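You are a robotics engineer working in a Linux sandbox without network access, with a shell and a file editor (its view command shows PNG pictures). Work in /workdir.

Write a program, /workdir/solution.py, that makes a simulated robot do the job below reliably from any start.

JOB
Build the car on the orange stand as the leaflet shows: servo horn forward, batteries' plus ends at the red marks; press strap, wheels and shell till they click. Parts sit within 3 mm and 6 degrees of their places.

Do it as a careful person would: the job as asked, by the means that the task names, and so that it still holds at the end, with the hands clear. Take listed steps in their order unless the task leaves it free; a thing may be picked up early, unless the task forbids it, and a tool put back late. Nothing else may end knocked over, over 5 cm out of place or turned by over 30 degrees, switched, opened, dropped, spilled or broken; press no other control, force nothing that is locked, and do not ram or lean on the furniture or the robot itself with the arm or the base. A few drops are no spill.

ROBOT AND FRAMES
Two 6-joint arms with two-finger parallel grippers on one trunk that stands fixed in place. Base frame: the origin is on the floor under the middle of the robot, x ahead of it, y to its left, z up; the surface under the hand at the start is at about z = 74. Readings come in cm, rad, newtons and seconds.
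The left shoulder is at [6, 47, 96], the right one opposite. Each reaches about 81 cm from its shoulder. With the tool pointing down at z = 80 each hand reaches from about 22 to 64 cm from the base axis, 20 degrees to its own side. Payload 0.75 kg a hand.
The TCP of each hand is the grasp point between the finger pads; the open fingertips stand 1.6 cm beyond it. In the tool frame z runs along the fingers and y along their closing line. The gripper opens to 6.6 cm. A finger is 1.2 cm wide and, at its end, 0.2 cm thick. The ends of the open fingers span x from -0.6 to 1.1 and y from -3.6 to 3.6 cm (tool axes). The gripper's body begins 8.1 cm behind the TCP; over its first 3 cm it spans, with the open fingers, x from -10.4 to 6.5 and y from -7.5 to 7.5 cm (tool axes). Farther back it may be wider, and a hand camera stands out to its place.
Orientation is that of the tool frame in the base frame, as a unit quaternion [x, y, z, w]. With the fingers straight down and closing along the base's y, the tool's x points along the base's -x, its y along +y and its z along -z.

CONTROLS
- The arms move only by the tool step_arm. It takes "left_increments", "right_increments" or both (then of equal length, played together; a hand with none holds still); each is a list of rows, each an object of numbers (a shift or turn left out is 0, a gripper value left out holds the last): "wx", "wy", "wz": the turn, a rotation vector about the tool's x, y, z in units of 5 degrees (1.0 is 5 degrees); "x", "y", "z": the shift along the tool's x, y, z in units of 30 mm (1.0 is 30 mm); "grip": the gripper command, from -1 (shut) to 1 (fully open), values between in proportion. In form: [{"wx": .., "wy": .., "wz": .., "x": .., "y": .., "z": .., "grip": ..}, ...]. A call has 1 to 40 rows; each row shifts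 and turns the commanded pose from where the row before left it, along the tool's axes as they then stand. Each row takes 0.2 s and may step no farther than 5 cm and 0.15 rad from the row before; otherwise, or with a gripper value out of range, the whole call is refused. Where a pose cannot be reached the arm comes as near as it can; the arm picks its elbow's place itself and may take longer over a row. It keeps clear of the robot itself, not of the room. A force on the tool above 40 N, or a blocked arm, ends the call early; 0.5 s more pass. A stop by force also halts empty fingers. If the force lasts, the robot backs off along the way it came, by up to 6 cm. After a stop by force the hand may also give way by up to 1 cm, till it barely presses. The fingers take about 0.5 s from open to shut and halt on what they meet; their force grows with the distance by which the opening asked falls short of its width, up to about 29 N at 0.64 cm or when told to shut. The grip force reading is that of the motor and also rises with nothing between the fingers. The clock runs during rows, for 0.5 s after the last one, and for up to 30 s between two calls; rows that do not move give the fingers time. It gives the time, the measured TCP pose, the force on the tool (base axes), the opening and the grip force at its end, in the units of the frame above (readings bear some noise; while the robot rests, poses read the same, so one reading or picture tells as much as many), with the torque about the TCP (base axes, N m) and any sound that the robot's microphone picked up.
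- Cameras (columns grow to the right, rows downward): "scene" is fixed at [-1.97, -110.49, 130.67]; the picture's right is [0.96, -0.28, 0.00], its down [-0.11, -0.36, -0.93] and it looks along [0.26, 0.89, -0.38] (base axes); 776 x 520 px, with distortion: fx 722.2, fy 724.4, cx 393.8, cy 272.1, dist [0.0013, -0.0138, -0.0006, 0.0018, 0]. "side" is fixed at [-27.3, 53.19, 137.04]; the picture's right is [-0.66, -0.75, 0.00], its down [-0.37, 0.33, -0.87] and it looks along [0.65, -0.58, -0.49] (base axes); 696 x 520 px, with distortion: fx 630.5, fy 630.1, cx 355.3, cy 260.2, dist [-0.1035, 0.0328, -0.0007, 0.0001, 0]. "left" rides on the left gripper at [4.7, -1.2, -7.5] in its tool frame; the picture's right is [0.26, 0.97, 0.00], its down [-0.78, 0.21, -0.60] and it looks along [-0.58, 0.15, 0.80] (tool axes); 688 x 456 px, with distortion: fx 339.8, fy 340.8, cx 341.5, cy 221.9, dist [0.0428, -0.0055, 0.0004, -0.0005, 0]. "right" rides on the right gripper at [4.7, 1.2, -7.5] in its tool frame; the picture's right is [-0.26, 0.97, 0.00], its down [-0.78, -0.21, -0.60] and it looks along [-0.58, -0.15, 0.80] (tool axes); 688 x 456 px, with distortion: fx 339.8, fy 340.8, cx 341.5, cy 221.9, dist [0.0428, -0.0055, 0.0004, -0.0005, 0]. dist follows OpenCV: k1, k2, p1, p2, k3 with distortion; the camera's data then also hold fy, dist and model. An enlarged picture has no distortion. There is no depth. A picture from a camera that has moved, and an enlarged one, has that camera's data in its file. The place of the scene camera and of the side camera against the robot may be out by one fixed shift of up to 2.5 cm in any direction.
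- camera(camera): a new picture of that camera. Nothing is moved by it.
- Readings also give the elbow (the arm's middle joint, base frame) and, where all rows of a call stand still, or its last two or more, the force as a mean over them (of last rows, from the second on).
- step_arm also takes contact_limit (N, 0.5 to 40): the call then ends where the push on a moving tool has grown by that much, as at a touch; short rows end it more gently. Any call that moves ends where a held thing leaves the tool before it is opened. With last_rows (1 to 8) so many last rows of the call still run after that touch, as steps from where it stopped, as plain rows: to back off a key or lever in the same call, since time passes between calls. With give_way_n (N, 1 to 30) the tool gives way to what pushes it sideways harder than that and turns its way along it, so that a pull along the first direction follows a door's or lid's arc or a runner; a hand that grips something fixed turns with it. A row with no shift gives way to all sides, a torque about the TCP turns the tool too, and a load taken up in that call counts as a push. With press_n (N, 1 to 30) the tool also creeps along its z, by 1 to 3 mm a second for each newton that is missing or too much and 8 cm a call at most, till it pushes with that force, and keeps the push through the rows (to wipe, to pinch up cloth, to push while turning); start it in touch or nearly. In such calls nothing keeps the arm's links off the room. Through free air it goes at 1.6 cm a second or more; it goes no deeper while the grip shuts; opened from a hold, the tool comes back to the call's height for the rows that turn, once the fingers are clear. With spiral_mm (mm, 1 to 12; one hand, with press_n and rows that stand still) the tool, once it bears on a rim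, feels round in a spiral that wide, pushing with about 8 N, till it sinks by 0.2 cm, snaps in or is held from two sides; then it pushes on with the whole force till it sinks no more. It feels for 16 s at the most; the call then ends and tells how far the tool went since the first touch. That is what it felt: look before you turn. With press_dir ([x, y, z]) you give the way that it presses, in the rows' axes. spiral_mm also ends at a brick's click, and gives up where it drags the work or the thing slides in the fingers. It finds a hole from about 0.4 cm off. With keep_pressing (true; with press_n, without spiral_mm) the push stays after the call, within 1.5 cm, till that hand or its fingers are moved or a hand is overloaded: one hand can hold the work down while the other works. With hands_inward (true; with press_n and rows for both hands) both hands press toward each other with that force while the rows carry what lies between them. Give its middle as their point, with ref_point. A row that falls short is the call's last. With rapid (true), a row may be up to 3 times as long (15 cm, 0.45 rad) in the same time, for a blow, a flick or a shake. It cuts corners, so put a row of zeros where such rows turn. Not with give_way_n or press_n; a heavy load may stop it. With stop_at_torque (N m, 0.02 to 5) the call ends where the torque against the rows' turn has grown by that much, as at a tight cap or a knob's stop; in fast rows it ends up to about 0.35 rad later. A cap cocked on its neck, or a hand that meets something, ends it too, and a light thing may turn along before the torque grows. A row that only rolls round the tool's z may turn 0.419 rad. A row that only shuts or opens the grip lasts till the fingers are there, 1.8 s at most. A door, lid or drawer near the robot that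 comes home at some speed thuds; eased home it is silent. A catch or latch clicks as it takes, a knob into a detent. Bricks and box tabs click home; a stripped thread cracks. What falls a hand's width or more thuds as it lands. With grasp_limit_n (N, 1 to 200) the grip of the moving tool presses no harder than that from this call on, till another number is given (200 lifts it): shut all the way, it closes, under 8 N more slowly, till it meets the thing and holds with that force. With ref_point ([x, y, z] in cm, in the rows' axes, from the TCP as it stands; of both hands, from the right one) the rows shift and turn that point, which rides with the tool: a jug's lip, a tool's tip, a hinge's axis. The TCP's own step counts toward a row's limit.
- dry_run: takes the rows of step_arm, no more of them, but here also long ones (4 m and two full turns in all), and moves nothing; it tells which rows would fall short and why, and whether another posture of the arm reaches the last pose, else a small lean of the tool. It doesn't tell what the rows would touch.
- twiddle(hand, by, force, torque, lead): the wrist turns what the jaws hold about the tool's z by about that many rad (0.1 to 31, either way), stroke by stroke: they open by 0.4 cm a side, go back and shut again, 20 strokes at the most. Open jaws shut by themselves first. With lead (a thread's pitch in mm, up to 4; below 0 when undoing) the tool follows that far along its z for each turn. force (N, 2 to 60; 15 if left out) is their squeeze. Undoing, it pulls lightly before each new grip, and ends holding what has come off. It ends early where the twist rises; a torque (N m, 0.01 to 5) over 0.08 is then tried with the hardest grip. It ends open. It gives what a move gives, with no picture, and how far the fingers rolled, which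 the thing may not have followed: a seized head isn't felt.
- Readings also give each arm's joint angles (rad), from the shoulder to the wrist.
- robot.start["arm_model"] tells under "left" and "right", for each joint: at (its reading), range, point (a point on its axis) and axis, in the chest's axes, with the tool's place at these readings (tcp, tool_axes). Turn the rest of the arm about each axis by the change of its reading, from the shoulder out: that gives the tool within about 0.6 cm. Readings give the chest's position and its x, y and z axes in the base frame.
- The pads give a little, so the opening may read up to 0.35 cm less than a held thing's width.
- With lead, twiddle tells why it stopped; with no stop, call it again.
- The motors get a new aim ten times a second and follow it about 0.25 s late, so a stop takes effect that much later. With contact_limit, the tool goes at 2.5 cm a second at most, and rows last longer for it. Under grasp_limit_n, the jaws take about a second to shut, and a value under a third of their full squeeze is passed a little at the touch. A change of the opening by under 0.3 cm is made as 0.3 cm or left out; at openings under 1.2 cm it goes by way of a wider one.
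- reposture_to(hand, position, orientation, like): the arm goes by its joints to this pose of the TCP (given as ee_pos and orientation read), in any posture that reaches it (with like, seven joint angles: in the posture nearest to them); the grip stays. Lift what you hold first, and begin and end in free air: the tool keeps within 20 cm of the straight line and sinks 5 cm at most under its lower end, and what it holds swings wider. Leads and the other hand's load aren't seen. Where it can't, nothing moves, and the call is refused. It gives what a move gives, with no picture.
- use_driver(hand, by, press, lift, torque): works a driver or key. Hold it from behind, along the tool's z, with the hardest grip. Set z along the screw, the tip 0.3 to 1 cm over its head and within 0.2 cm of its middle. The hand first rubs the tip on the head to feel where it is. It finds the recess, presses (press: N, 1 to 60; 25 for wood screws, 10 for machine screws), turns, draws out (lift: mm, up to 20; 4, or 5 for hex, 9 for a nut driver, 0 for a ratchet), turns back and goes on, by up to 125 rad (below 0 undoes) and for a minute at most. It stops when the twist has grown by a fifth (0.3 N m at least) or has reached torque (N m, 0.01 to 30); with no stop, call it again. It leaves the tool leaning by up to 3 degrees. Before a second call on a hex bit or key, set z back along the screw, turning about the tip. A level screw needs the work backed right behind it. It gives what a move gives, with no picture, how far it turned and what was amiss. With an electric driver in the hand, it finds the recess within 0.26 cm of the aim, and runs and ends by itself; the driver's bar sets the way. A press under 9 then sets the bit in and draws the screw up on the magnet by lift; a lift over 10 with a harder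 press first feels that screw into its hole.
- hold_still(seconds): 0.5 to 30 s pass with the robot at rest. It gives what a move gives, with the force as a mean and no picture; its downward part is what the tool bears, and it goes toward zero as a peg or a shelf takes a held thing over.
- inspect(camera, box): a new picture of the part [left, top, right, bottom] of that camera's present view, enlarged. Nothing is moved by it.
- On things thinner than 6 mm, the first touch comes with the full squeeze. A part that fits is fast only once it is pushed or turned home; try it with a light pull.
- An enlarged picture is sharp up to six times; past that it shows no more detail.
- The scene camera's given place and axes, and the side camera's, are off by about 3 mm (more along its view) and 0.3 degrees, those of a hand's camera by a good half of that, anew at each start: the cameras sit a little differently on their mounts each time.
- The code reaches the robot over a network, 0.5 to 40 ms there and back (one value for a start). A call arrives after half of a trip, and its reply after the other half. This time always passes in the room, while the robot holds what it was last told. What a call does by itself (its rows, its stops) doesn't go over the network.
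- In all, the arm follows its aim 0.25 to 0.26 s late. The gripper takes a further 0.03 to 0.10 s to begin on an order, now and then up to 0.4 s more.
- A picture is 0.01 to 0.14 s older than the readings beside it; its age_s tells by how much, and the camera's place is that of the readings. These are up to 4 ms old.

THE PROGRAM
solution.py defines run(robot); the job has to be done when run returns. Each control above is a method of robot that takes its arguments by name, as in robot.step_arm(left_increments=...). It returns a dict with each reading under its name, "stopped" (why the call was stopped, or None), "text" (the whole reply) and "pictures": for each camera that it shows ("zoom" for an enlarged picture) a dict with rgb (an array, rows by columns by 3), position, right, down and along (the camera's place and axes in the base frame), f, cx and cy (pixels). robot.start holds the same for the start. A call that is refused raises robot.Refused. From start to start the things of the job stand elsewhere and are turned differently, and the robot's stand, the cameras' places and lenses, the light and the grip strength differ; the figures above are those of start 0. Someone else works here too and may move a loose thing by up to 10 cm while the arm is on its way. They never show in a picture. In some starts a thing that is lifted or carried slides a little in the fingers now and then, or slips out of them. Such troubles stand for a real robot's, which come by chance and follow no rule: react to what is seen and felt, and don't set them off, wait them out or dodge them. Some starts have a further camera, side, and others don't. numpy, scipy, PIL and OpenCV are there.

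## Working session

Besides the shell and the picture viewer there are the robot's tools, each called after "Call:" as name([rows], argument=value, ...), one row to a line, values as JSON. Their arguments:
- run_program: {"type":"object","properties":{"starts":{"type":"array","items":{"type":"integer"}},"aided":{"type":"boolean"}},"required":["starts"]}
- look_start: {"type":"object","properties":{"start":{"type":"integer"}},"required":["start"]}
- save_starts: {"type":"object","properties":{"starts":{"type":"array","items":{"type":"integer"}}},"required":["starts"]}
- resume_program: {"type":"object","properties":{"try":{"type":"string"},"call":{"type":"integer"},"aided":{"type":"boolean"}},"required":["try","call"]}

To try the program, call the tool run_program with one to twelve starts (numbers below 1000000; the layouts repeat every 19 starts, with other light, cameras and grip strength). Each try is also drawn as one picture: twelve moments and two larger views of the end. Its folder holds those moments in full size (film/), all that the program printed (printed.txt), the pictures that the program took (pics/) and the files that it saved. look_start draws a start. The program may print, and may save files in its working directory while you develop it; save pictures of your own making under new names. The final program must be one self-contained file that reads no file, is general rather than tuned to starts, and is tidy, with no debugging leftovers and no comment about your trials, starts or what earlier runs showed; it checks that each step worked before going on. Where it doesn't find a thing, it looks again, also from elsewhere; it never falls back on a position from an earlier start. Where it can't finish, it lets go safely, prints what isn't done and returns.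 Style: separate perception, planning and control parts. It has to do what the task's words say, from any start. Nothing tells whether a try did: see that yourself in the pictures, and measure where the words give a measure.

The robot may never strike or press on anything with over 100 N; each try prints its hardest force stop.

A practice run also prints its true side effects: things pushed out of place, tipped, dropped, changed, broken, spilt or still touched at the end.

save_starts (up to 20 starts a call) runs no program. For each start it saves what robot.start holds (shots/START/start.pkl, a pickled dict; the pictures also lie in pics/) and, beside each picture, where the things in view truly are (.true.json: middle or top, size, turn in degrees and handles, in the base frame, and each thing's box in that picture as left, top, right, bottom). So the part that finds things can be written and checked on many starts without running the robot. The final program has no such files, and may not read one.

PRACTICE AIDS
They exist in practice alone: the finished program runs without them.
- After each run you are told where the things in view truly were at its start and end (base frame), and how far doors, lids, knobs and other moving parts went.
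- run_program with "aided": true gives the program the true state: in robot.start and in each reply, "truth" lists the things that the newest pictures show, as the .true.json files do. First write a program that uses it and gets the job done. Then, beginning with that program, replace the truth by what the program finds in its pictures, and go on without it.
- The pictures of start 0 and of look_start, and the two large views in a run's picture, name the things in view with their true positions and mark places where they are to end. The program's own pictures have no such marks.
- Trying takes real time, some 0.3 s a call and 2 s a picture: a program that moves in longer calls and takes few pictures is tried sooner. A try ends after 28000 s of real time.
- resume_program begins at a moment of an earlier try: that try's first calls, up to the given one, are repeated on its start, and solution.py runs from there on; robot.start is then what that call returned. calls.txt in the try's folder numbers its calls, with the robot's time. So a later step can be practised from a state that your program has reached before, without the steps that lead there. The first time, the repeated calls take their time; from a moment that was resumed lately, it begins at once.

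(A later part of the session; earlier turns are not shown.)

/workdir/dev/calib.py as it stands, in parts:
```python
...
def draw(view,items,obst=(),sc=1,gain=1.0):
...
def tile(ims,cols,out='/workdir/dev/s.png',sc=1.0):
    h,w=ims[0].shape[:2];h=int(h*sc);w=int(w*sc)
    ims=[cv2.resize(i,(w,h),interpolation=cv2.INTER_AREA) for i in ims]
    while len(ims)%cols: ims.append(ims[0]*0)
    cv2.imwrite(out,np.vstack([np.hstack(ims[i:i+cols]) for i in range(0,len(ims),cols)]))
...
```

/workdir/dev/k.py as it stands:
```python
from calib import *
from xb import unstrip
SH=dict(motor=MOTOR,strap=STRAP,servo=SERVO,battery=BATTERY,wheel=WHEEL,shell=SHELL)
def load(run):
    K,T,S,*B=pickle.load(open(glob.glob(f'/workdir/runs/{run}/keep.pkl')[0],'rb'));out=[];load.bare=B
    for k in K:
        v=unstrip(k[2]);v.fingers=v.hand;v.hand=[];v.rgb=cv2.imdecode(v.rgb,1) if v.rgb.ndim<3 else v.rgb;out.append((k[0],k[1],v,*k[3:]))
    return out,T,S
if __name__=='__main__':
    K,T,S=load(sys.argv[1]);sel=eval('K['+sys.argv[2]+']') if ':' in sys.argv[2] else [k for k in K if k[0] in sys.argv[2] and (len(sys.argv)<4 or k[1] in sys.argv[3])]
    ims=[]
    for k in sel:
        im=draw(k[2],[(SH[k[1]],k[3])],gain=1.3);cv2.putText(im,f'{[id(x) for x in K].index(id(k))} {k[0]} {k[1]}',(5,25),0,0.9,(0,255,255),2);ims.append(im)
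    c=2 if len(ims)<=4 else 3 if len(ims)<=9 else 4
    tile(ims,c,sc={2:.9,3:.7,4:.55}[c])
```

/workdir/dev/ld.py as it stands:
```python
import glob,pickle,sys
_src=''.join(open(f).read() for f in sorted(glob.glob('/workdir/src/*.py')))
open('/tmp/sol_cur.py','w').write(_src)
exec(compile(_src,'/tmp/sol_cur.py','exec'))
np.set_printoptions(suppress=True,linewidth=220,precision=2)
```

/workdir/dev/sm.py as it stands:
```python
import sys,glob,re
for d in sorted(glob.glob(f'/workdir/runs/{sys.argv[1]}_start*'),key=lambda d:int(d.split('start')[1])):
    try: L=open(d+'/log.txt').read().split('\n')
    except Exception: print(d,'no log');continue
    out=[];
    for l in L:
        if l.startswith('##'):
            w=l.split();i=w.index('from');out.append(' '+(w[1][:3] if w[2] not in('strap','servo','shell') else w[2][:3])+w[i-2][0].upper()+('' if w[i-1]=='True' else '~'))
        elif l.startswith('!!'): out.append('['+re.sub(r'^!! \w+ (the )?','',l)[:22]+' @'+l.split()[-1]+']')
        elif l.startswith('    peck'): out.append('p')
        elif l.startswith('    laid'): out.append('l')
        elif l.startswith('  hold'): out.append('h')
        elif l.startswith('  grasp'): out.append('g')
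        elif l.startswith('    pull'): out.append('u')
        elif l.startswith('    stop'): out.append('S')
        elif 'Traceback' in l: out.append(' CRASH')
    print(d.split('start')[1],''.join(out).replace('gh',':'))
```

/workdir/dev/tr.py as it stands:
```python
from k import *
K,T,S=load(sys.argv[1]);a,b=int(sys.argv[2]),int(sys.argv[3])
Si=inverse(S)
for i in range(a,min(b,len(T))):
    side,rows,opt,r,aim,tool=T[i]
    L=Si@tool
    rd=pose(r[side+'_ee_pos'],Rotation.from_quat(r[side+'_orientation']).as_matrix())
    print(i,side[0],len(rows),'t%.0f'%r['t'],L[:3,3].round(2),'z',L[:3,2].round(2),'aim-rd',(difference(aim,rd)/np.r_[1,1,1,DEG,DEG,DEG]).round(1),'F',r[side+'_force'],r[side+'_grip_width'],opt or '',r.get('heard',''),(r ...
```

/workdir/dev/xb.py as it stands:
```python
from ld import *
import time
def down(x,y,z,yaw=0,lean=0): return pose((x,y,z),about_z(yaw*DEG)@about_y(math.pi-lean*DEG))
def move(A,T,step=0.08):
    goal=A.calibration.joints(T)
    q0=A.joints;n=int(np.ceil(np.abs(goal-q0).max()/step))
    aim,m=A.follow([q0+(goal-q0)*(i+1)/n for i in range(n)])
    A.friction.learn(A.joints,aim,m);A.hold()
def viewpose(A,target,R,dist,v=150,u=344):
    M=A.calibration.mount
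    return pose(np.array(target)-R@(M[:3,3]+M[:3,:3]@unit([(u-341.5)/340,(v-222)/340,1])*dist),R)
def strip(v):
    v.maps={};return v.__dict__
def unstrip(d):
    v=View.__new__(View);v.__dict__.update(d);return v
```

View /workdir/runs/028_start102/film.png

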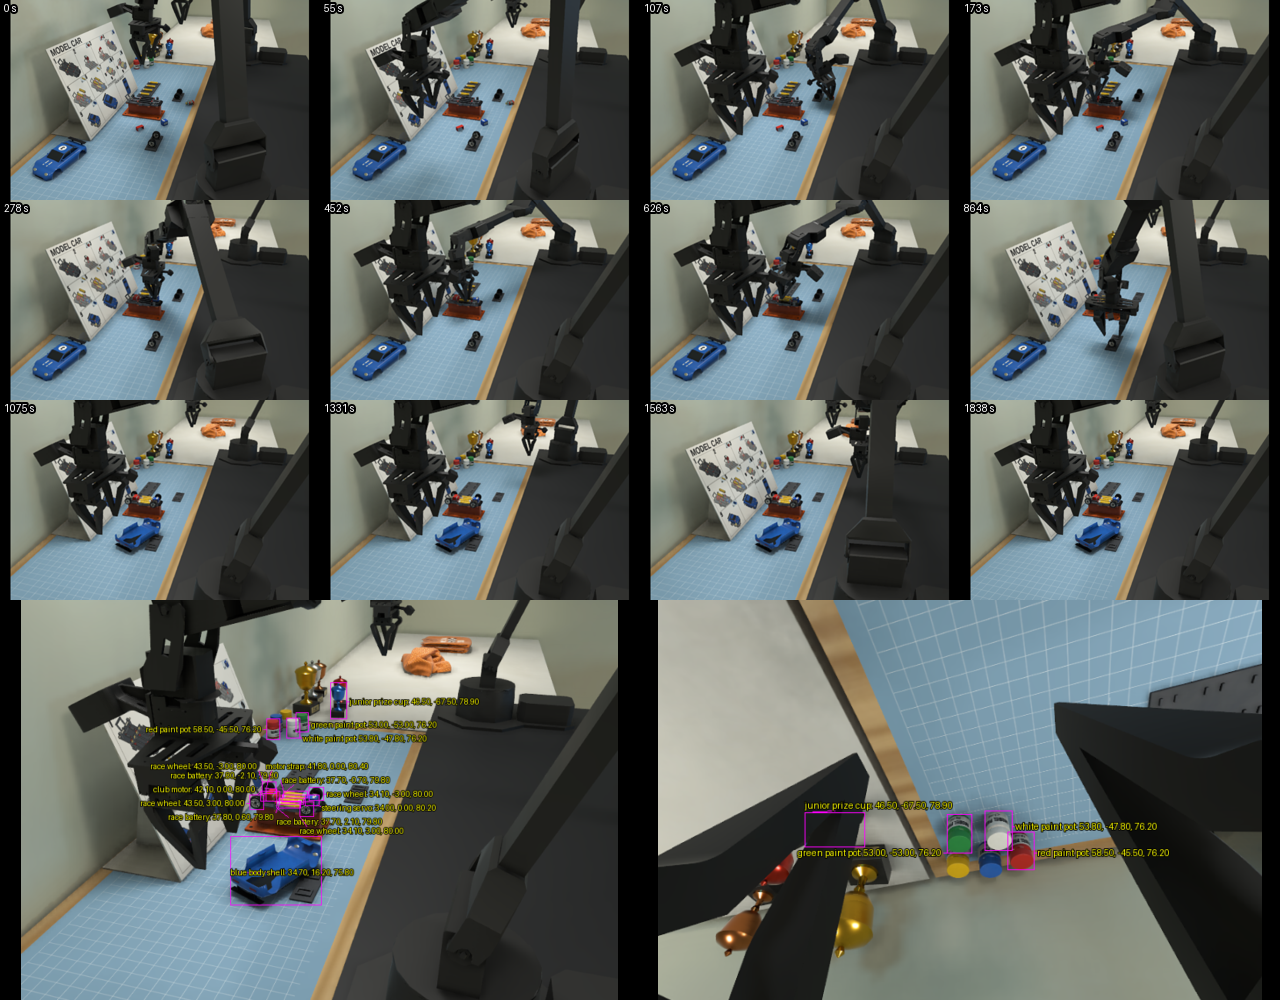

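```bash
cd /workdir/dev; python - <<'E'
from k import *
K,T,S=load('028_start102')
for i,k in enumerate(K):
    if k[1]=='shell' or k[0]=='search' and i>60: print(i,k[0],k[1],k[3][:3,3], end=' | ')
E
cat calib.py | head -60; cat /workdir/runs/028_start102/printed.txt | tail -20; python tr.py 028_start102 415 425
```

```text
1 identify shell [52.77 34.   74.  ] | 13 identify shell [52.73 33.98 74.  ] | 69 identify shell [52.75 33.95 74.  ] | 70 search motor [35.   3.5 74. ] | 71 identify shell [35.68 18.12 74.  ] | 72 search motor [26.  0. 74.] | 73 search motor [40.5 22.  74. ] | 74 identify shell [35.16 17.01 74.  ] | 75 search motor [44. -5. 74.] | 76 search motor [32.  -5.5 74. ] | 77 search motor [18.  -5.5 74. ] | 78 search motor [44.5  9.5 74. ] | 79 identify shell [34.45 19.15 74.  ] | 80 search motor [32.  21.5 74. ] | 81 identify shell [35.66 16.6  74.  ] | 82 search motor [19.  -5.5 74. ] | 83 search motor [ 36.  -24.5  74. ] | 84 search motor [ 24.  -21.5  74. ] | 85 search motor [28.5  3.5 74. ] | 86 search motor [37.5 21.  74. ] | 87 identify shell [35.79 16.69 74.  ] | 88 search motor [19. 12. 74.] | 89 identify shell [36.97 17.73 74.  ] | 90 search motor [18. 12. 74.] | 91 identify shell [36.98 17.78 74.  ] | 92 search motor [35.5 -5.  74. ] | 93 identify shell [34.12 19.48 74.  ] | 94 search motor [24.  30.5 74. ] | 95 identify shell [36.45 16.99 74.  ] | 96 search motor [18.5  2.5 74. ] | 97 identify shell [34.4 20.  74. ] | 98 search motor [ 35.5 -22.5  74. ] | 99 search motor [ 18.5 -25.5  74. ] | 100 search motor [18.  2. 74.] | 101 identify shell [37.09 17.77 74.  ] | 102 search motor [27.   4.5 74. ] | 103 identify shell [36.62 17.1  74.  ] | 104 search motor [37. 22. 74.] | 105 identify shell [29.89 14.05 74.  ] | 106 search motor [18.  18.5 74. ]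 | 107 identify shell [35.92 17.01 74.  ] | 108 search motor [36.  -5.5 74. ] | 109 identify shell [34.6  19.49 74.  ] | 110 search motor [18. 13. 74.] | 111 identify shell [36.97 17.78 74.  ] | 112 search motor [18.5 28.5 74. ] | 113 identify shell [37.37 12.6  74.  ] | 114 search motor [18.  9. 74.] | 115 identify shell [36.7  17.57 74.  ] | 116 search motor [44.  41.5 74. ] | 117 search motor [ 35.5 -21.   74. ] | 118 search motor [ 24. -26.  74.] | 119 search motor [28.  4. 74.] | 120 search motor [37.5 21.5 74. ] | 121 identify shell [30.43 14.07 74.  ] | 122 search motor [18.5 14.  74. ] | 123 identify shell [36.97 17.79 74.  ] | 124 search motor [35.  -5.5 74. ] | 125 identify shell [36.42 18.99 74.  ] | 126 search motor [18.  10.5 74. ] | 127 identify shell [36.92 17.72 74.  ] | 128 search motor [24. 28. 74.] | 129 identify shell [35.75 16.71 74.  ] | 130 search motor [18.5  5.5 74. ] | 131 identify shell [36.26 20.46 74.  ] | 132 search motor [ 35.5 -22.   74. ] | 133 search motor [ 24.  -26.5  74. ] | 134 search motor [18.5  3.  74. ] | 135 identify shell [37.03 17.97 74.  ] | 136 search motor [28.5  4.5 74. ] | 137 search motor [37.5 21.  74. ] | 138 identify shell [35.87 16.61 74.  ] | 139 search motor [18. 12. 74.] | 140 identify shell [36.96 17.58 74.  ] | 141 search motor [35.  -5.5 74. ] | 142 identify shell [37.07 18.47 74.  ] | 143 search motor [19. 16. 74.] | 144 identify shell [36.08 17.27 74.  ] | 145 search motor [18.   2.5 74. ] | 146 identify shell [34.31 20.01 74.  ] | 147 search motor [24.  31.5 74. ] | 148 identify shell [36.74 17.22 74.  ] | 149 search motor [18.   1.5 74. ] | 150 identify shell [34.22 19.59 74.  ] | 151 search motor [ 35.5 -22.   74. ] | 152 search motor [ 18.5 -23.5  74. ] | 153 search motor [27.5  4.5 74. ] | 154 identify shell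 [34.96 17.86 74.  ] | 155 search motor [37.  21.5 74. ] | 156 identify shell [35.8  16.67 74.  ] | 157 search motor [18. 13. 74.] | 158 identify shell [36.98 17.83 74.  ] | 159 search motor [35.5 -5.5 74. ] | 160 identify shell [34.57 19.07 74.  ] | 161 search motor [18.5 19.  74. ] | 162 identify shell [35.89 16.99 74.  ] | 163 search motor [18.   6.5 74. ] | 164 identify shell [36.42 20.41 74.  ] | 165 search motor [19. 31. 74.] | 166 identify shell [35.3  16.93 74.  ] | 167 search motor [45.5 40.5 74. ] | 168 search motor [ 35.5 -22.   74. ] | 169 search motor [ 24. -25.  74.] | 170 search motor [29.5  3.5 74. ] | 171 search motor [18.5  5.5 74. ] | 172 identify shell [34.55 19.55 74.  ] | 173 search motor [41.  22.5 74. ] | 174 identify shell [35.19 17.02 74.  ] | 175 search motor [24.  21.5 74. ] | 176 identify shell [35.84 10.16 74.  ] | 177 search motor [18.5  0.5 74. ] | 178 identify shell [33.16 18.66 74.  ] | 179 search motor [ 36. -19.  74.] | 180 search motor [44.  -3.5 74. ] | 181 search motor [ 19.  -13.5  74. ] | 182 search motor [18.5  4.5 74. ] | 183 identify shell [32.39 17.77 74.  ] | 184 search motor [ 18. -26.  74.] | 185 search motor [28.   3.5 74. ] | 186 search motor [37. 20. 74.] | 187 identify shell [35.83 16.57 74.  ] | 188 search motor [18.5 15.  74. ] | 189 identify shell [36.95 17.78 74.  ] | 190 search motor [18. 13. 74.] | 191 identify shell [36.98 17.81 74.  ] | 192 search motor [35.5 -5.5 74. ] | 193 identify shell [34.21 18.82 74.  ] | 194 search motor [24.  31.5 74. ] | 195 identify shell [36.73 17.21 74.  ] | 196 search motor [18.  2. 74.] | 197 identify shell [34.35 19.93 74.  ] | 198 search motor [61.5 32.  74. ] | 199 search motor [ 35.5 -22.   74. ] | 200 search motor [ 24. -27.  74.] | 201 search motor [28.  4. 74.] | 202 search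 motor [37.  21.5 74. ] | 203 identify shell [35.85 16.64 74.  ] | 204 search motor [18.  14.5 74. ] | 205 identify shell [36.95 17.79 74.  ] | 206 search motor [36.  -5.5 74. ] | 207 identify shell [34.72 19.51 74.  ] | 208 search motor [18.5 12.  74. ] | 209 identify shell [36.97 17.79 74.  ] | 210 search motor [24.  26.5 74. ] | 211 identify shell [36.01 17.35 74.  ] | 212 search motor [18.5  3.  74. ] | 213 identify shell [36.25 20.45 74.  ] | 214 search motor [ 35.5 -23.   74. ] | 215 search motor [ 24.  -25.5  74. ] | 216 search motor [19.   2.5 74. ] | 217 identify shell [37.03 17.6  74.  ] | 218 search motor [28.5  3.5 74. ] | 219 search motor [37.  20.5 74. ] | 220 identify shell [35.85 16.6  74.  ] | 221 search motor [18. 13. 74.] | 222 identify shell [36.97 17.75 74.  ] | 223 search motor [18.5 12.  74. ] | 224 identify shell [36.96 17.77 74.  ] | 225 search motor [36.  -5.5 74. ] | 226 identify shell [34.68 19.41 74.  ] | 227 search motor [24. 30. 74.] | 228 identify shell [35.4  17.48 74.  ] | 229 search motor [18.  -0.5 74. ] | 230 identify shell [33.12 18.58 74.  ] | 231 search motor [18. 10. 74.] | 232 identify shell [36.73 17.65 74.  ] | 233 search motor [62.  32.5 74. ] | 234 search motor [ 35.  -22.5  74. ] | 235 search motor [27.5  3.  74. ] | 236 search motor [37. 19. 74.] | 237 identify shell [35.33 16.67 74.  ] | 238 search motor [18.5 16.  74. ] | 239 identify shell [36.11 17.34 74.  ] | 240 search motor [18.   7.5 74. ] | 241 identify shell [36.5  20.42 74.  ] | 242 search motor [35.5 -5.5 74. ] | 243 identify shell [32.28 17.75 74.  ] | 244 search motor [19.  25.5 74. ] | 245 identify shell [37.03 11.69 74.  ] | 246 search motor [45. 38. 74.] | 247 search motor [19.   6.5 74. ] | 248 identify shell [36.41 20.64 74.  ] | 249 search motor [18. 27.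 74.] | 250 identify shell [37.63 12.09 74.  ] | 251 search motor [ 36. -23.  74.] | 252 search motor [28.  5. 74.] | 253 identify shell [35.46 17.67 74.  ] | 254 search motor [ 35.  -13.5  74. ] | 255 search motor [37.5 22.  74. ] | 256 identify shell [30.4  14.07 74.  ] | 257 search motor [18. 16. 74.] | 258 identify shell [35.99 17.22 74.  ] | 259 search motor [18.  8. 74.] | 260 identify shell [36.62 17.92 74.  ] | 261 search motor [19.  24.5 74. ] | 262 identify shell [33.94 13.28 74.  ] | 263 search motor [18.  7. 74.] | 264 identify shell [36.44 20.76 74.  ] | 265 search motor [44.5  5.5 74. ] | 266 identify shell [34.67 19.39 74.  ] | 267 search motor [44.  41.5 74. ] | 268 search motor [18.  28.5 74. ] | 269 identify shell [37.11 12.5  74.  ] | 270 search motor [36.5 15.  74. ] | 271 identify shell [35.73 18.27 74.  ] | 272 search motor [26.5  3.5 74. ] | 273 identify shell [34.89 19.86 74.  ] | 274 search motor [36. -5. 74.] | 275 identify shell [36.21 18.77 74.  ] | 276 search motor [18.  -4.5 74. ] | 277 search motor [42. 33. 74.] | 278 identify shell [35.32 16.89 74.  ] | 279 search motor [24. 33. 74.] | 280 search motor [18. -5. 74.] | 281 search motor [69.5 19.  74. ] | 282 search motor [24. 17. 74.] | 283 identify shell [36.56 16.84 74.  ] | 284 search motor [18. -5. 74.] | 285 search motor [ 35.5 -25.5  74. ] | 286 search motor [27.  4. 74.] | 287 search motor [37.  20.5 74. ] | 288 identify shell [35.84 16.58 74.  ] | 289 search motor [18. 16. 74.] | 290 identify shell [36.9  17.72 74.  ] | 291 search motor [35.5 -5.5 74. ] | 292 identify shell [34.46 19.13 74.  ] | 293 search motor [18.  17.5 74. ] | 294 identify shell [35.91 17.16 74.  ] | 295 search motor [19.  31.5 74. ] | 296 identify shell [34.59 17.79 74.  ] | 297 search motor [18.  9. 74.] | 298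 identify shell [36.68 17.95 74.  ] | 299 search motor [45.5 39.5 74. ] | 300 search motor [ 35.5 -22.   74. ] | 301 search motor [ 24.  -26.5  74. ] | from ortho import *
def draw(view,items,obst=(),sc=1,gain=1.0):
    im=(255*(view.rgb/255.)**(1/gain)).astype(np.uint8)[:,:,::-1].copy()
    im=cv2.resize(im,None,fx=sc,fy=sc,interpolation=cv2.INTER_CUBIC)
    for shape,frame in items:
        o=Outline(view,shape,frame,obst,3,4)
        m,w=o.match(frame,1.8)
        for p,ww in zip(o.pixels,w):
            cv2.circle(im,tuple(np.round(((p+0.5)*sc-0.5)*16).astype(int)),14,(0,255,0) if ww>0.12 else (255,0,255),-1,cv2.LINE_AA,4)
    return im
def tile(ims,cols,out='/workdir/dev/s.png',sc=1.0):
    h,w=ims[0].shape[:2];h=int(h*sc);w=int(w*sc)
    ims=[cv2.resize(i,(w,h),interpolation=cv2.INTER_AREA) for i in ims]
    while len(ims)%cols: ims.append(ims[0]*0)
    cv2.imwrite(out,np.vstack([np.hstack(ims[i:i+cols]) for i in range(0,len(ims),cols)]))
def refine(build,P,views,frame,free_pose=(0,1),reaches=(10,7,5,4,3,3),sig=0.15,obst=lambda v:(),fixed=()):
    """fit the dims P (dict) of build(P) -> Shape, using plane displacement at the outline points"""
    keys=[k for k in P if k not in fixed];P=dict(P);P0=dict(P)
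    for reach in reaches:
        sh=build(P);outs=[Outline(v,sh,frame,obst(v),reach,6) for v in views]
        outs=[o for o in outs if len(o.points)>5]
        E=sh.edges
        # edge id and share for every point
        ids=[]
        for o in outs:
            d=E[:,1]-E[:,0];L2=(d*d).sum(1)
            t=np.clip(((o.points[:,None]-E[:,0])*d).sum(2)/L2,0,1)
            dist=np.linalg.norm(E[:,0]+t[...,None]*d-o.points[:,None],axis=2)
            e=dist.argmin(1);ids.append((e,t[np.arange(len(e)),e]))
        sol=np.concatenate([[i]*len(s.edges) for i,s in enumerate(sh.solids)])
        D=[]
        for k in keys:
            Q=dict(P);Q[k]+=1e-3;s2=build(Q);dE=np.zeros((len(E),2,3))
            for i,(a,b) in enumerate(zip(sh.solids,s2.solids)):
                m=sol==i;pts=E[m][:,:2].reshape(-1,3)
                nn=np.linalg.norm(pts[:,None]-b.corners,axis=2).argmin(1)
                dE[m]=((b.corners[nn]-pts)/1e-3).reshape(-1,2,3)
            D.append(dE)
        D=np.array(D);H=0;g=0;tot=0;n=0
        for o,(e,t) in zip(outs,ids):
            m,w=o.match(frame,reach*0.45);J6=o.jacobian(frame)
            dp=D[:,e,0]*(1-t)[:,None]+D[:,e,1]*t[:,None]
            J=np.c_[((dp@frame[:3,:3].T)*J6[:,:3]).sum(2).T,J6[:,list(free_pose)]]
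            H=H+J.T@(J*w[:,None]);g=g+J.T@(w*m);tot+=w.sum();n+=len(w)
        H=H/4;g=g/4
        pr=np.r_[np.ones(len(keys))/sig**2,np.ones(len(free_pose))]
        dx=-np.linalg.solve(H+np.diag(pr),g+pr*np.r_[[P[k]-P0[k] for k in keys],np.zeros(len(free_pose))])
        for k,d in zip(keys,dx):P[k]+=d
        st=np.zeros(6);st[list(free_pose)]=dx[len(keys):];frame=nudged(frame,st)
    print('score %.3f'%(tot/n),frame[:3,3],'yaw %.2f'%(yaw_of(frame)/DEG),{k:round(float(v),3) for k,v in P.items()})
    return P,frame
Stopped: body shell: no shell can be reached
Not done: body shell
time 780 sim 1838.3 moves 14 setbacks 15 MB 216
415 l 9 t942 [13.31 32.05 -2.4 ] z [-0.03 -0.12 -0.99] aim-rd [ 0.1 -0.3  0.2 -0.1 -0.7 -0.2] F [-2.7, 1.7, 4.9] 6.59   
416 l 1 t943 [13.32 32.05 -2.42] z [-0.03 -0.13 -0.99] aim-rd [ 0.6 -0.1  1.4 -0.3 -1.6 -0.1] F [1.6, -0.3, -2.6] 6.59   
417 l 1 t944 [13.32 32.06 -2.4 ] z [-0.03 -0.13 -0.99] aim-rd [ 0.6 -0.2  1.4 -0.3 -1.6 -0.1] F [1.8, -1.1, -0.6] 4.58   
418 l 8 t946 [13.39 32.04 -0.23] z [-0.03 -0.13 -0.99] aim-rd [ 0.5 -0.1  1.4 -0.4 -1.6  0. ] F [11.5, -1.9, -1.6] 4.58   
419 l 40 t955 [ 3.6  15.54 10.67] z [ 0.05 -0.01 -1.  ] aim-rd [ -2.8 -15.4  -3.    3.5  -8.7 -92.2] F [-11.7, 11.0, -0.8] 4.58   
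420 l 29 t961 [-0.72  2.18  8.65] z [ 0.12 -0.   -0.99] aim-rd [ 1.9 -2.5 -0.9 -1.6 -1.3 -0. ] F [2.7, -4.0, 1.6] 0.0   
421 l 40 t970 [-7.99  1.42 11.76] z [ 0.02 -0.01 -1.  ] aim-rd [-0.9 -0.2  1.9 -0.1  1.1 23.3] F [10.5, -17.8, -0.5] 6.59   
422 l 10 t973 [-9.08  1.28 12.22] z [ 0. -0. -1.] aim-rd [ 0.1 -0.2  1.4 -1.6 -0.8  0. ] F [3.6, -6.3, 0.0] 6.59   
423 l 10 t976 [-17.99  -2.17  12.14] z [ 0. -0. -1.] aim-rd [ 0.  -0.3  1.5 -1.6 -0.6 -0.1] F [-4.1, 9.0, -4.9] 6.59   
424 l 22 t981 [-3.45 19.74 12.03] z [ 0.  0. -1.] aim-rd [ 0.1 -0.2  1.  -1.  -1.   0.2] F [6.7, -5.7, 1.5] 6.59   
```

```bash
cd /workdir; grep -n "^##\|^!!" runs/028_start106/log.txt | cut -c1-170; awk '/## battery in bay 2/{f=1} /## battery in bay 4/{f=0} f' runs/028_start106/log.txt | cut -c1-120 | tr -s ' ' | paste -sd'|' | cut -c1-6000
```

```text
27:## motor right False from [28.67 -9.35 74.77] to [25.5  -5.5  74.77] cost 9.34 call 15
39:## motor right True from [25.44 -5.53 74.69] to [ 40.43 -15.    80.2 ] cost 0.44 call 40
57:## motor strap right True from [ 33.8  -27.14  74.63] to [ 40.3  -14.99  80.39] cost 0.13 call 67
70:## steering servo right True from [41.76 -3.38 74.85] to [ 32.53 -14.99  80.09] cost 0.37 call 92
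83:## battery in bay 1 right True from [ 42.1  -42.19  74.92] to [ 36.03 -17.06  80.29] cost 0.39 call 115
99:## battery in bay 3 right True from [ 42.08 -29.58  74.92] to [ 36.02 -14.32  80.3 ] cost 0.65 call 139
122:## battery in bay 2 right True from [ 42.09 -38.    74.92] to [ 36.46 -15.68  80.29] cost 1.34 call 173
186:!! Setback the battery does not go in call 270
190:## battery in bay 2 right True from [ 42.02 -38.03  74.93] to [ 36.46 -15.69  80.29] cost 1.33 call 280
253:!! Setback the battery does not go in call 369
257:## battery in bay 2 right True from [ 41.89 -38.08  74.96] to [ 36.44 -15.7   80.3 ] cost 1.32 call 379
275:## battery in bay 4 right True from [ 42.09 -33.79  74.92] to [ 36.45 -12.94  80.29] cost 1.03 call 402
296:## front left wheel right True from [ 27.97 -29.76  75.63] to [ 32.6  -18.02  80.04] cost 1.08 call 429
309:## rear left wheel right True from [ 27.96 -34.36  75.63] to [ 42.02 -17.98  80.02] cost 0.14 call 453
322:## front right wheel right True from [27.95 -0.3  75.63] to [ 32.59 -11.99  80.02] cost 1.65 call 477
340:## rear right wheel right True from [27.96  4.3  75.63] to [ 42.01 -11.98  80.02] cost 0.10 call 509
354:## body shell left False from [36.54 15.8  74.  ] to [35. -1. 74.] cost 2.78 call 535
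360:!! Interrupted stopped in row 14 (left hand): the held thing left the tool; the commanded pose is now the measured one call 548
363:## body shell left False from [39.61  9.99 74.  ] to [35. -1. 74.] cost 2.73 call 550
373:## body shell right True from [34.98 -0.92 74.  ] to [ 37.2  -14.97  79.23] cost 0.61 call 571
## battery in bay 2 right True from [ 42.09 -38. 74.92] to [ 36.46 -15.68 80.29] cost 1.34 call 173| see battery [ 42.1 -38.02 74.92] yaw 0 up 1.00 0.96 0.70 1.00| settle [-0.1 -0.02 -0.04]| settle [-0.1 -0.03 -0.04]| grasp 0.86 1.04 from 2.84 [-0.02 -0.13 -0.1 ]| hold [-0.33 -0. 0.49] [-0.03 -2.68 -0.64] 0.75 0.52 0.97| stand [-0.02 -0.02 0. ] 0.08 0.79| room 0.83 0.08| settle [ 0.13 -0.08 0. ]| settle [ 0.07 -0.05 0.05]| settle [ 0.08 -0.07 0.06]| heel 3 [ 0.46 -0.01 -0.07]| heel 5 [ 0.52 0.09 -0.14]| laid 0.48 0.13 -0.12| settle [-0.16 0.16 -0.13]| settle [ 0.03 -0.06 0.08]| settle [ 0.04 -0.06 0.09]| heel 3 [ 0.44 -0.05 -0.08]| heel 5 [ 0.49 0. -0.12]| laid 0.47 0.03 -0.14| hold [-0. -0.01 0.03] [ 0. -0.39 -0.54] 0.77 0.53 0.97| stand [ 0.02 0.01 -0.01] 0.11 0.79| room 0.86 0.09| settle [ 0.06 -0.16 0.1 ]| settle [ 0.1 -0.08 0.07]| settle [ 0.06 -0.06 0.01]| settle [ 0.07 -0.06 0.02]| heel 3 [ 0.46 0.01 -0.06]| heel 5 [ 0.51 0.03 -0.05]| laid 0.48 0.06 -0.04| settle [-0.09 0.07 0.01]| settle [-0.08 0.07 0.01]| heel 3 [ 0.29 -0.18 -0.05]| heel 5 [ 0.53 -0.18 -0.09]| laid 0.49 -0.17 -0.09| hold [ 0.03 0.01 -0.02] [-0.01 -1.17 -0.35] 0.77 0.54 0.96| stand [-0.01 -0.02 0. ] 0.04 0.79| room 0.81 0.10| settle [ 0.03 0.02 -0.02]| settle [ 0.02 0.03 -0.03]| heel 3 [ 0.43 -0.11 0. ]| heel 5 [ 0.54 -0.03 0.02]| laid 0.51 -0.02 0.02| settle [-0.01 0.03 0.08]| settle [-0.01 0.03 0.08]| heel 3 [ 0.41 -0.14 -0.05]| heel 5 [ 0.54 -0.08 -0.08]| laid 0.51 -0.05 -0.06|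 hold [ 0.04 0.01 -0.05] [-0.03 -1.64 -0.4 ] 0.81 0.57 0.96| stand [0. 0.01 0. ] 0.14 0.79| room 0.74 0.14| settle [-0.2 0.12 -0.14]| settle [ 0.15 -0.14 0.08]| settle [ 0.08 0.01 -0.02]| settle [ 0.11 -0.03 0.02]| settle [-0.08 0.02 -0.06]| settle [-0.08 0.02 -0.06]| heel 3 [ 0.34 -0.04 0. ]| heel 5 [ 0.55 0.04 -0.11]| laid 0.51 0.09 -0.10| settle [-0.11 0.12 -0.17]| settle [-0.03 0.13 -0.16]| settle [-0.12 0.13 -0.09]| settle [-0.1 0.1 -0.09]|!! Setback the battery does not go in call 270| hold [ 0.03 0. -0.03] [ 0.01 -0.89 -0.74] 0.72 0.49 0.95| settle [ 0.1 -0. 0.03]| settle [0.08 0. 0.02]|## battery in bay 2 right True from [ 42.02 -38.03 74.93] to [ 36.46 -15.69 80.29] cost 1.33 call 280| see battery [ 41.86 -38.1 74.92] yaw 0 up 1.00 0.98 0.68 1.00| settle [-0.04 0.02 -0. ]| settle [-0.04 0.01 -0.01]| grasp 0.86 1.04 from 2.84 [-0.05 0.01 -0.02]| hold [-0.27 0.01 0.51] [-0.03 -2.57 -0.58] 0.74 0.48 0.97| stand [-0.02 -0.03 0. ] 0.02 0.79| room 0.78 0.08| settle [-0.13 0.16 -0.04]| settle [-0.04 -0.01 0.07]| settle [-0.04 -0.04 0.05]| heel 3 [-0.01 0.02 -0.04]| heel 5 [ 0. 0.04 -0.03]| heel 7 [ 0.01 0.05 -0.03]| laid 0.01 0.11 -0.00| settle [-0.09 0.08 -0.15]| settle [-0.03 0.1 -0.13]| settle [-0.02 0.1 -0.13]| heel 3 [ 0.38 -0.11 0.15]| heel 5 [ 0.57 -0.15 0.13]| laid 0.54 -0.13 0.14| hold [-0.04 0. 0.07] [-0.03 -2.08 -0.44] 0.76 0.52 0.96| stand [-0. -0. -0.] 0.07 0.79| room 0.81 0.11| settle [-0.11 0.1 -0. ]| settle [ 0.07 -0.04 0.01]| settle [ 0.08 -0.07 0. ]| heel 3 [ 0.48 -0.01 -0.07]| heel 5 [ 0.55 0.04 -0.11]| laid 0.49 0.10 -0.09| settle [0.05 0.01 0.07]| settle [ 0.06 -0.01 0.07]| heel 3 [ 0.36 -0.08 -0.15]| heel 5 [ 0.53 -0.03 -0.23]| laid 0.50 0.01 -0.22| hold [-0.04 -0.02 0.04] [ 0.01 -0.8 -0.67] 0.76 0.56 0.97| stand [-0.02 -0.03 0.01] 0.10 0.80| room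 0.83 0.13| settle [-0.11 0.08 -0.07]| settle [ 0.02 -0.04 -0.02]| settle [ 0.07 -0.08 -0.01]| heel 3 [ 0.45 0.13 -0.04]| heel 5 [ 0.49 0.16 -0.04]| laid 0.44 0.18 -0.04| settle [-0.04 0.01 0.09]| settle [-0.01 -0.03 0.09]| heel 3 [ 0.4 -0.05 -0.17]| heel 5 [ 0.44 0.02 -0.17]| laid 0.40 0.07 -0.16| hold [-0.01 -0.01 0.02] [-0.04 -1.01 -0.11] 0.79 0.58 0.97| stand [0.01 0.02 0. ] 0.19 0.80| room 0.84 0.16| settle [-0.03 0.03 -0.07]| settle [ 0.02 -0.03 -0.05]| heel 3 [ 0.34 -0.02 0.07]| heel 5 [ 0.58 -0.04 0.05]| laid 0.55 0.02 0.07| settle [-0.09 0.11 -0.13]| settle [ 0. 0.02 -0.03]| settle [ 0.01 -0. -0. ]| heel 3 [ 0.34 -0.16 -0.02]| heel 5 [ 0.51 -0.12 -0.04]| laid 0.50 -0.08 -0.02|!! Setback the battery does not go in call 369| hold [ 0.2 0. -0.36] [0.04 0.87 0.16] 0.82 0.51 0.98| settle [-0.01 0.05 -0.03]| settle [-0.02 0.02 -0.04]|## battery in bay 2 right True from [ 41.89 -38.08 74.96] to [ 36.44 -15.7 80.3 ] cost 1.32 call 379| see battery [ 41.86 -38.04 74.92] yaw 0 up 1.00 0.99 0.71 1.00| settle [ 0.09 0.01 -0. ]| settle [ 0.09 0. -0. ]| grasp 0.86 1.04 from 2.84 [ 0.11 -0.01 -0.01]| hold [0.04 0.01 0.05] [-0.04 -2.46 0.08] 0.81 0.49 0.98| stand [ 0. 0. -0.01] 0.12 0.81| room 0.42 0.08| settle [ 0.01 -0.09 0.05]| settle [ 0.02 -0.08 0.05]| heel 3 [ 0.21 0.04 -0.12]| heel 5 [ 0.22 0.05 -0.13]| laid 0.20 0.07 -0.12| stand [ 0. -0. -0.01] 0.03 0.86| stand [ 0.03 0.03 -0.01] -0.02 0.84| seated battery in bay 2 [ 0.01 -0.04 0.04] 0.06 0.92 0.66 1.00 [(-14.4, 79.8, 90), (-15.7, 79.8, 90), (-17.1, 79.8, 9| seated battery in bay 3 [-0.01 -0.03 0.05] 0.09 0.94 0.69 1.00 [(-14.4, 79.8, 90), (-15.7, 79.8, 90), (-17.1, 79.8, 9| seated battery in bay 1 [-0.03 0. 0.07] 0.10 0.93 0.54 1.00 [(-14.4, 79.8, 90), (-15.7, 79.8, 90), (-17.1, 79.8, 9
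```

```bash
cd /workdir; python dev/sm.py 025; python dev/sm.py 026; python dev/sm.py 027; python dev/sm.py 028 | cut -c1-500; grep -h "laid" runs/02[678]_*/log.txt | tr -s ' ' | cut -d' ' -f3- | paste -sd'|'
```

```text
1  motL~: motR:p strL~: strR:p serR~: serR:p batR: batR: batR: batRg: froR:pSuppp reaR:p froR:p reaR:p[no shell can be reache @403][no shell can be reache @406][no shell can be reache @408][no shell can be reache @410][no shell can be reache @412][no shell can be reache @414][no shell can be reache @416][no shell can be reache @418][no shell can be reache @420][no shell can be reache @422][no shell can be reache @424][no shell can be reache @426][no shell can be reache @428][no shell can be reache @430]
4  motL~: motRgg:p strR:p serL:p batR: batR:hh batR: batRg[fingers missed the bat @277] batR:[battery has left the h @343] batR[stopped in row 14 (rig @367] batR[stopped in row 26 (rig @369] batR[stopped in row 26 (rig @371] batR[stopped in row 26 (rig @373] batR[stopped in row 19 (rig @375] batR[stopped in row 26 (rig @377] batR[stopped in row 26 (rig @379] batR[stopped in row 19 (rig @381] batR[stopped in row 26 (rig @383] batR[stopped in row 26 (rig @385] batR[stopped in row 26 (rig @387]
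17  motR:p motR:p motRg[fingers missed the mot @75] motR:p motRg[fingers missed the mot @109] motRg[fingers missed the mot @132] motR:p strL:p serL:pp batR: batR: batR: batR: froR:p reaR:p froL:p reaL:p sheL:p
/workdir/runs/026_start0 no log
1  motL~: motR:l strL~: strR:p serR~: serR:p batR:l batR:l batRgg:l batR:llhl froR:p reaR:p froR:pp reaR:p sheL~: sheR[shell is not where it  @515] sheR[shell is not where it  @518] sheR[shell is not where it  @521] sheR[shell is not where it  @524] sheR[shell is not where it  @527] sheR[shell is not where it  @530] sheR[shell is not where it  @533] sheR[shell is not where it  @536] sheR[shell is not where it  @539] sheR[shell is not where it  @542] sheR[shell is not where it  @545] sheR[shell is not where it  @548] sheR[shell is not where it  @551]
/workdir/runs/026_start2 no log
4  motL~: motR:ll strR:p serL:pp batR:l batR:l batR:l batR:l froR:pp reaR:p froL:p reaL:p sheL~: sheR:p
/workdir/runs/026_start5 no log
/workdir/runs/026_start7 no log
9  motL:ll strL:p serL:p batR:l batR:l batR:l batR:l froR:p reaR:pSup froL:p reaL:pup sheL:p
/workdir/runs/026_start12 no log
96  motL~: motR:l strL~:[strap is not to be see @83] strR:p serR:p batR:l batR:l batR:l batR:lhl froR:p reaR:p froR:p reaR:p sheL~: sheR:p
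97  motL~: motR:l strL~: strR:p serL~: serR:p batR:ll batR:ll batR:l batR:ll froR:p reaR:pp froL:p reaL:pSuSSShp sheL~: sheR:p
100  motR:l strL~: strR:p serR:p batR:l batR:l batR:l batR:l froR:p reaR:p froR:p reaR:p sheL~: sheR:p
102 [no motor can be reache @37][no motor can be reache @54][no motor can be reache @72][no motor can be reache @90][no motor can be reache @108][no motor can be reache @117][no motor can be reache @125][no motor can be reache @142][no motor can be reache @160][no motor can be reache @178][no motor can be reache @187][no motor can be reache @195][no motor can be reache @203][no motor can be reache @211]
102  motR~: motR:l strL:p serL:p batR[battery has moved call @112] batR:l batR:l batR:l batR:lhllhllhl froR:p reaR:pp froL:p reaL:pp sheLg[stopped in row 23 (lef @421][no shell can be reache @447][no shell can be reache @460][no shell can be reache @473][no shell can be reache @486][no shell can be reache @499][no shell can be reache @512][no shell can be reache @524][no shell can be reache @536][no shell can be reache @548][no shell can be reache @560][no shell can be reache @571][no shell can 
103  motR:l strL~: strR:p serR:p batR:l batR:l batR:ll batR:l froR:p reaR:p froR:p reaR:pS sheL~: sheR:p
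105  motR:l strR:p serR:p batR:l batR:l batR:l batR:l froR:pppp reaR:p froR:p reaR:p sheL~: sheR:p
106  motR~: motR:l strR:p serR:p batR:l batR:l batR:llhllhllhl[battery does not go in @270]h batR:llhllhllhll[battery does not go in @369]h batR:l batR:l froR:p reaR:p froR:p reaR:p sheL~g[stopped in row 14 (lef @548] sheL~: sheR:p
0.27 -0.09 0.11|0.24 0.11 0.05|0.16 0.04 -0.07|0.19 -0.01 0.00|0.14 0.16 -0.20|0.17 0.15 -0.26|0.13 0.07 -0.06|0.33 -0.16 0.24|0.29 -0.10 0.03|0.19 0.08 0.14|0.24 -0.01 0.08|0.21 -0.07 -0.06|0.18 -0.03 -0.08|0.26 0.19 0.18|0.28 0.02 0.02|0.15 -0.07 0.04|0.16 -0.08 -0.10|0.20 0.10 0.07|0.18 -0.01 0.18|0.29 -0.04 0.08|0.23 0.08 0.12|0.23 0.03 0.17|0.22 -0.04 0.01|0.24 0.01 0.09|0.25 -0.02 0.08|0.30 0.05 0.25|0.24 0.04 0.19|0.18 0.09 0.01|0.11 0.18 0.14|0.18 0.06 0.02|0.23 -0.08 0.03|0.22 0.06 0.34|0.19 0.02 0.22|0.34 -0.09 0.40|0.26 -0.01 0.04|0.11 0.01 0.06|0.29 -0.09 0.28|0.23 -0.03 0.11|0.26 -0.12 0.03|0.14 0.06 -0.04|0.16 0.00 -0.08|0.20 -0.04 -0.04|0.17 0.05 -0.36|0.16 0.06 -0.37|0.21 -0.13 0.04|0.19 0.00 -0.27|0.20 -0.22 0.17|0.24 -0.09 -0.14|0.27 -0.01 0.08|0.16 -0.01 0.21|0.16 0.10 0.02|0.20 -0.08 -0.18|0.25 0.02 -0.12|0.26 0.02 -0.06|0.28 -0.02 -0.12|0.21 0.06 0.05|0.25 -0.00 0.02|0.20 -0.00 -0.11|0.17 0.11 -0.07|0.21 0.05 0.04|0.20 -0.03 0.04|0.16 -0.04 0.07|0.48 0.13 -0.12|0.47 0.03 -0.14|0.48 0.06 -0.04|0.49 -0.17 -0.09|0.51 -0.02 0.02|0.51 -0.05 -0.06|0.51 0.09 -0.10|0.01 0.11 -0.00|0.54 -0.13 0.14|0.49 0.10 -0.09|0.50 0.01 -0.22|0.44 0.18 -0.04|0.40 0.07 -0.16|0.55 0.02 0.07|0.50 -0.08 -0.02|0.20 0.07 -0.12|0.17 0.04 0.04
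```

```bash
cd /workdir/dev; python - <<'E'
from k import *
K,T,S=load('028_start106')
H=[(i,k) for i,k in enumerate(K) if k[0]=='hold' and k[1]=='battery']
print([i for i,k in H])
ims=[]
for i,k in (H[2],H[7]):
    v=k[2]
    ims+= [draw(v,[(BATTERY,k[3])],gain=1.3),draw(v,[(BATTERY,k[4])],gain=1.3)]
tile(ims,2,sc=.9)
E
cat xb.py | head -40; cat hs.py
```

```text
[28, 32, 38, 39, 40, 41, 42, 44, 45, 46, 47, 48, 50, 58]
from ld import *
import time
def down(x,y,z,yaw=0,lean=0): return pose((x,y,z),about_z(yaw*DEG)@about_y(math.pi-lean*DEG))
def move(A,T,step=0.08):
    goal=A.calibration.joints(T)
    q0=A.joints;n=int(np.ceil(np.abs(goal-q0).max()/step))
    aim,m=A.follow([q0+(goal-q0)*(i+1)/n for i in range(n)])
    A.friction.learn(A.joints,aim,m);A.hold()
def viewpose(A,target,R,dist,v=150,u=344):
    M=A.calibration.mount
    return pose(np.array(target)-R@(M[:3,3]+M[:3,:3]@unit([(u-341.5)/340,(v-222)/340,1])*dist),R)
def strip(v):
    v.maps={};return v.__dict__
def unstrip(d):
    v=View.__new__(View);v.__dict__.update(d);return v
import sys,glob,re,numpy as np
for r in sys.argv[1:]:
  for f in sorted(glob.glob(f'/workdir/runs/{r}_start*/log.txt')):
    for l in open(f):
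        if l.startswith('##'): cur=l[3:22]
        if l.startswith('  hold'):
            v=np.array(re.findall(r'-?\d+\.\d*',l),float)
            if np.abs(v[:3]).max()>0.2 or np.abs(v[3:6]).max()>3.5 or v[6]<0.62: print(f.split('/')[3],cur,l.strip())
```

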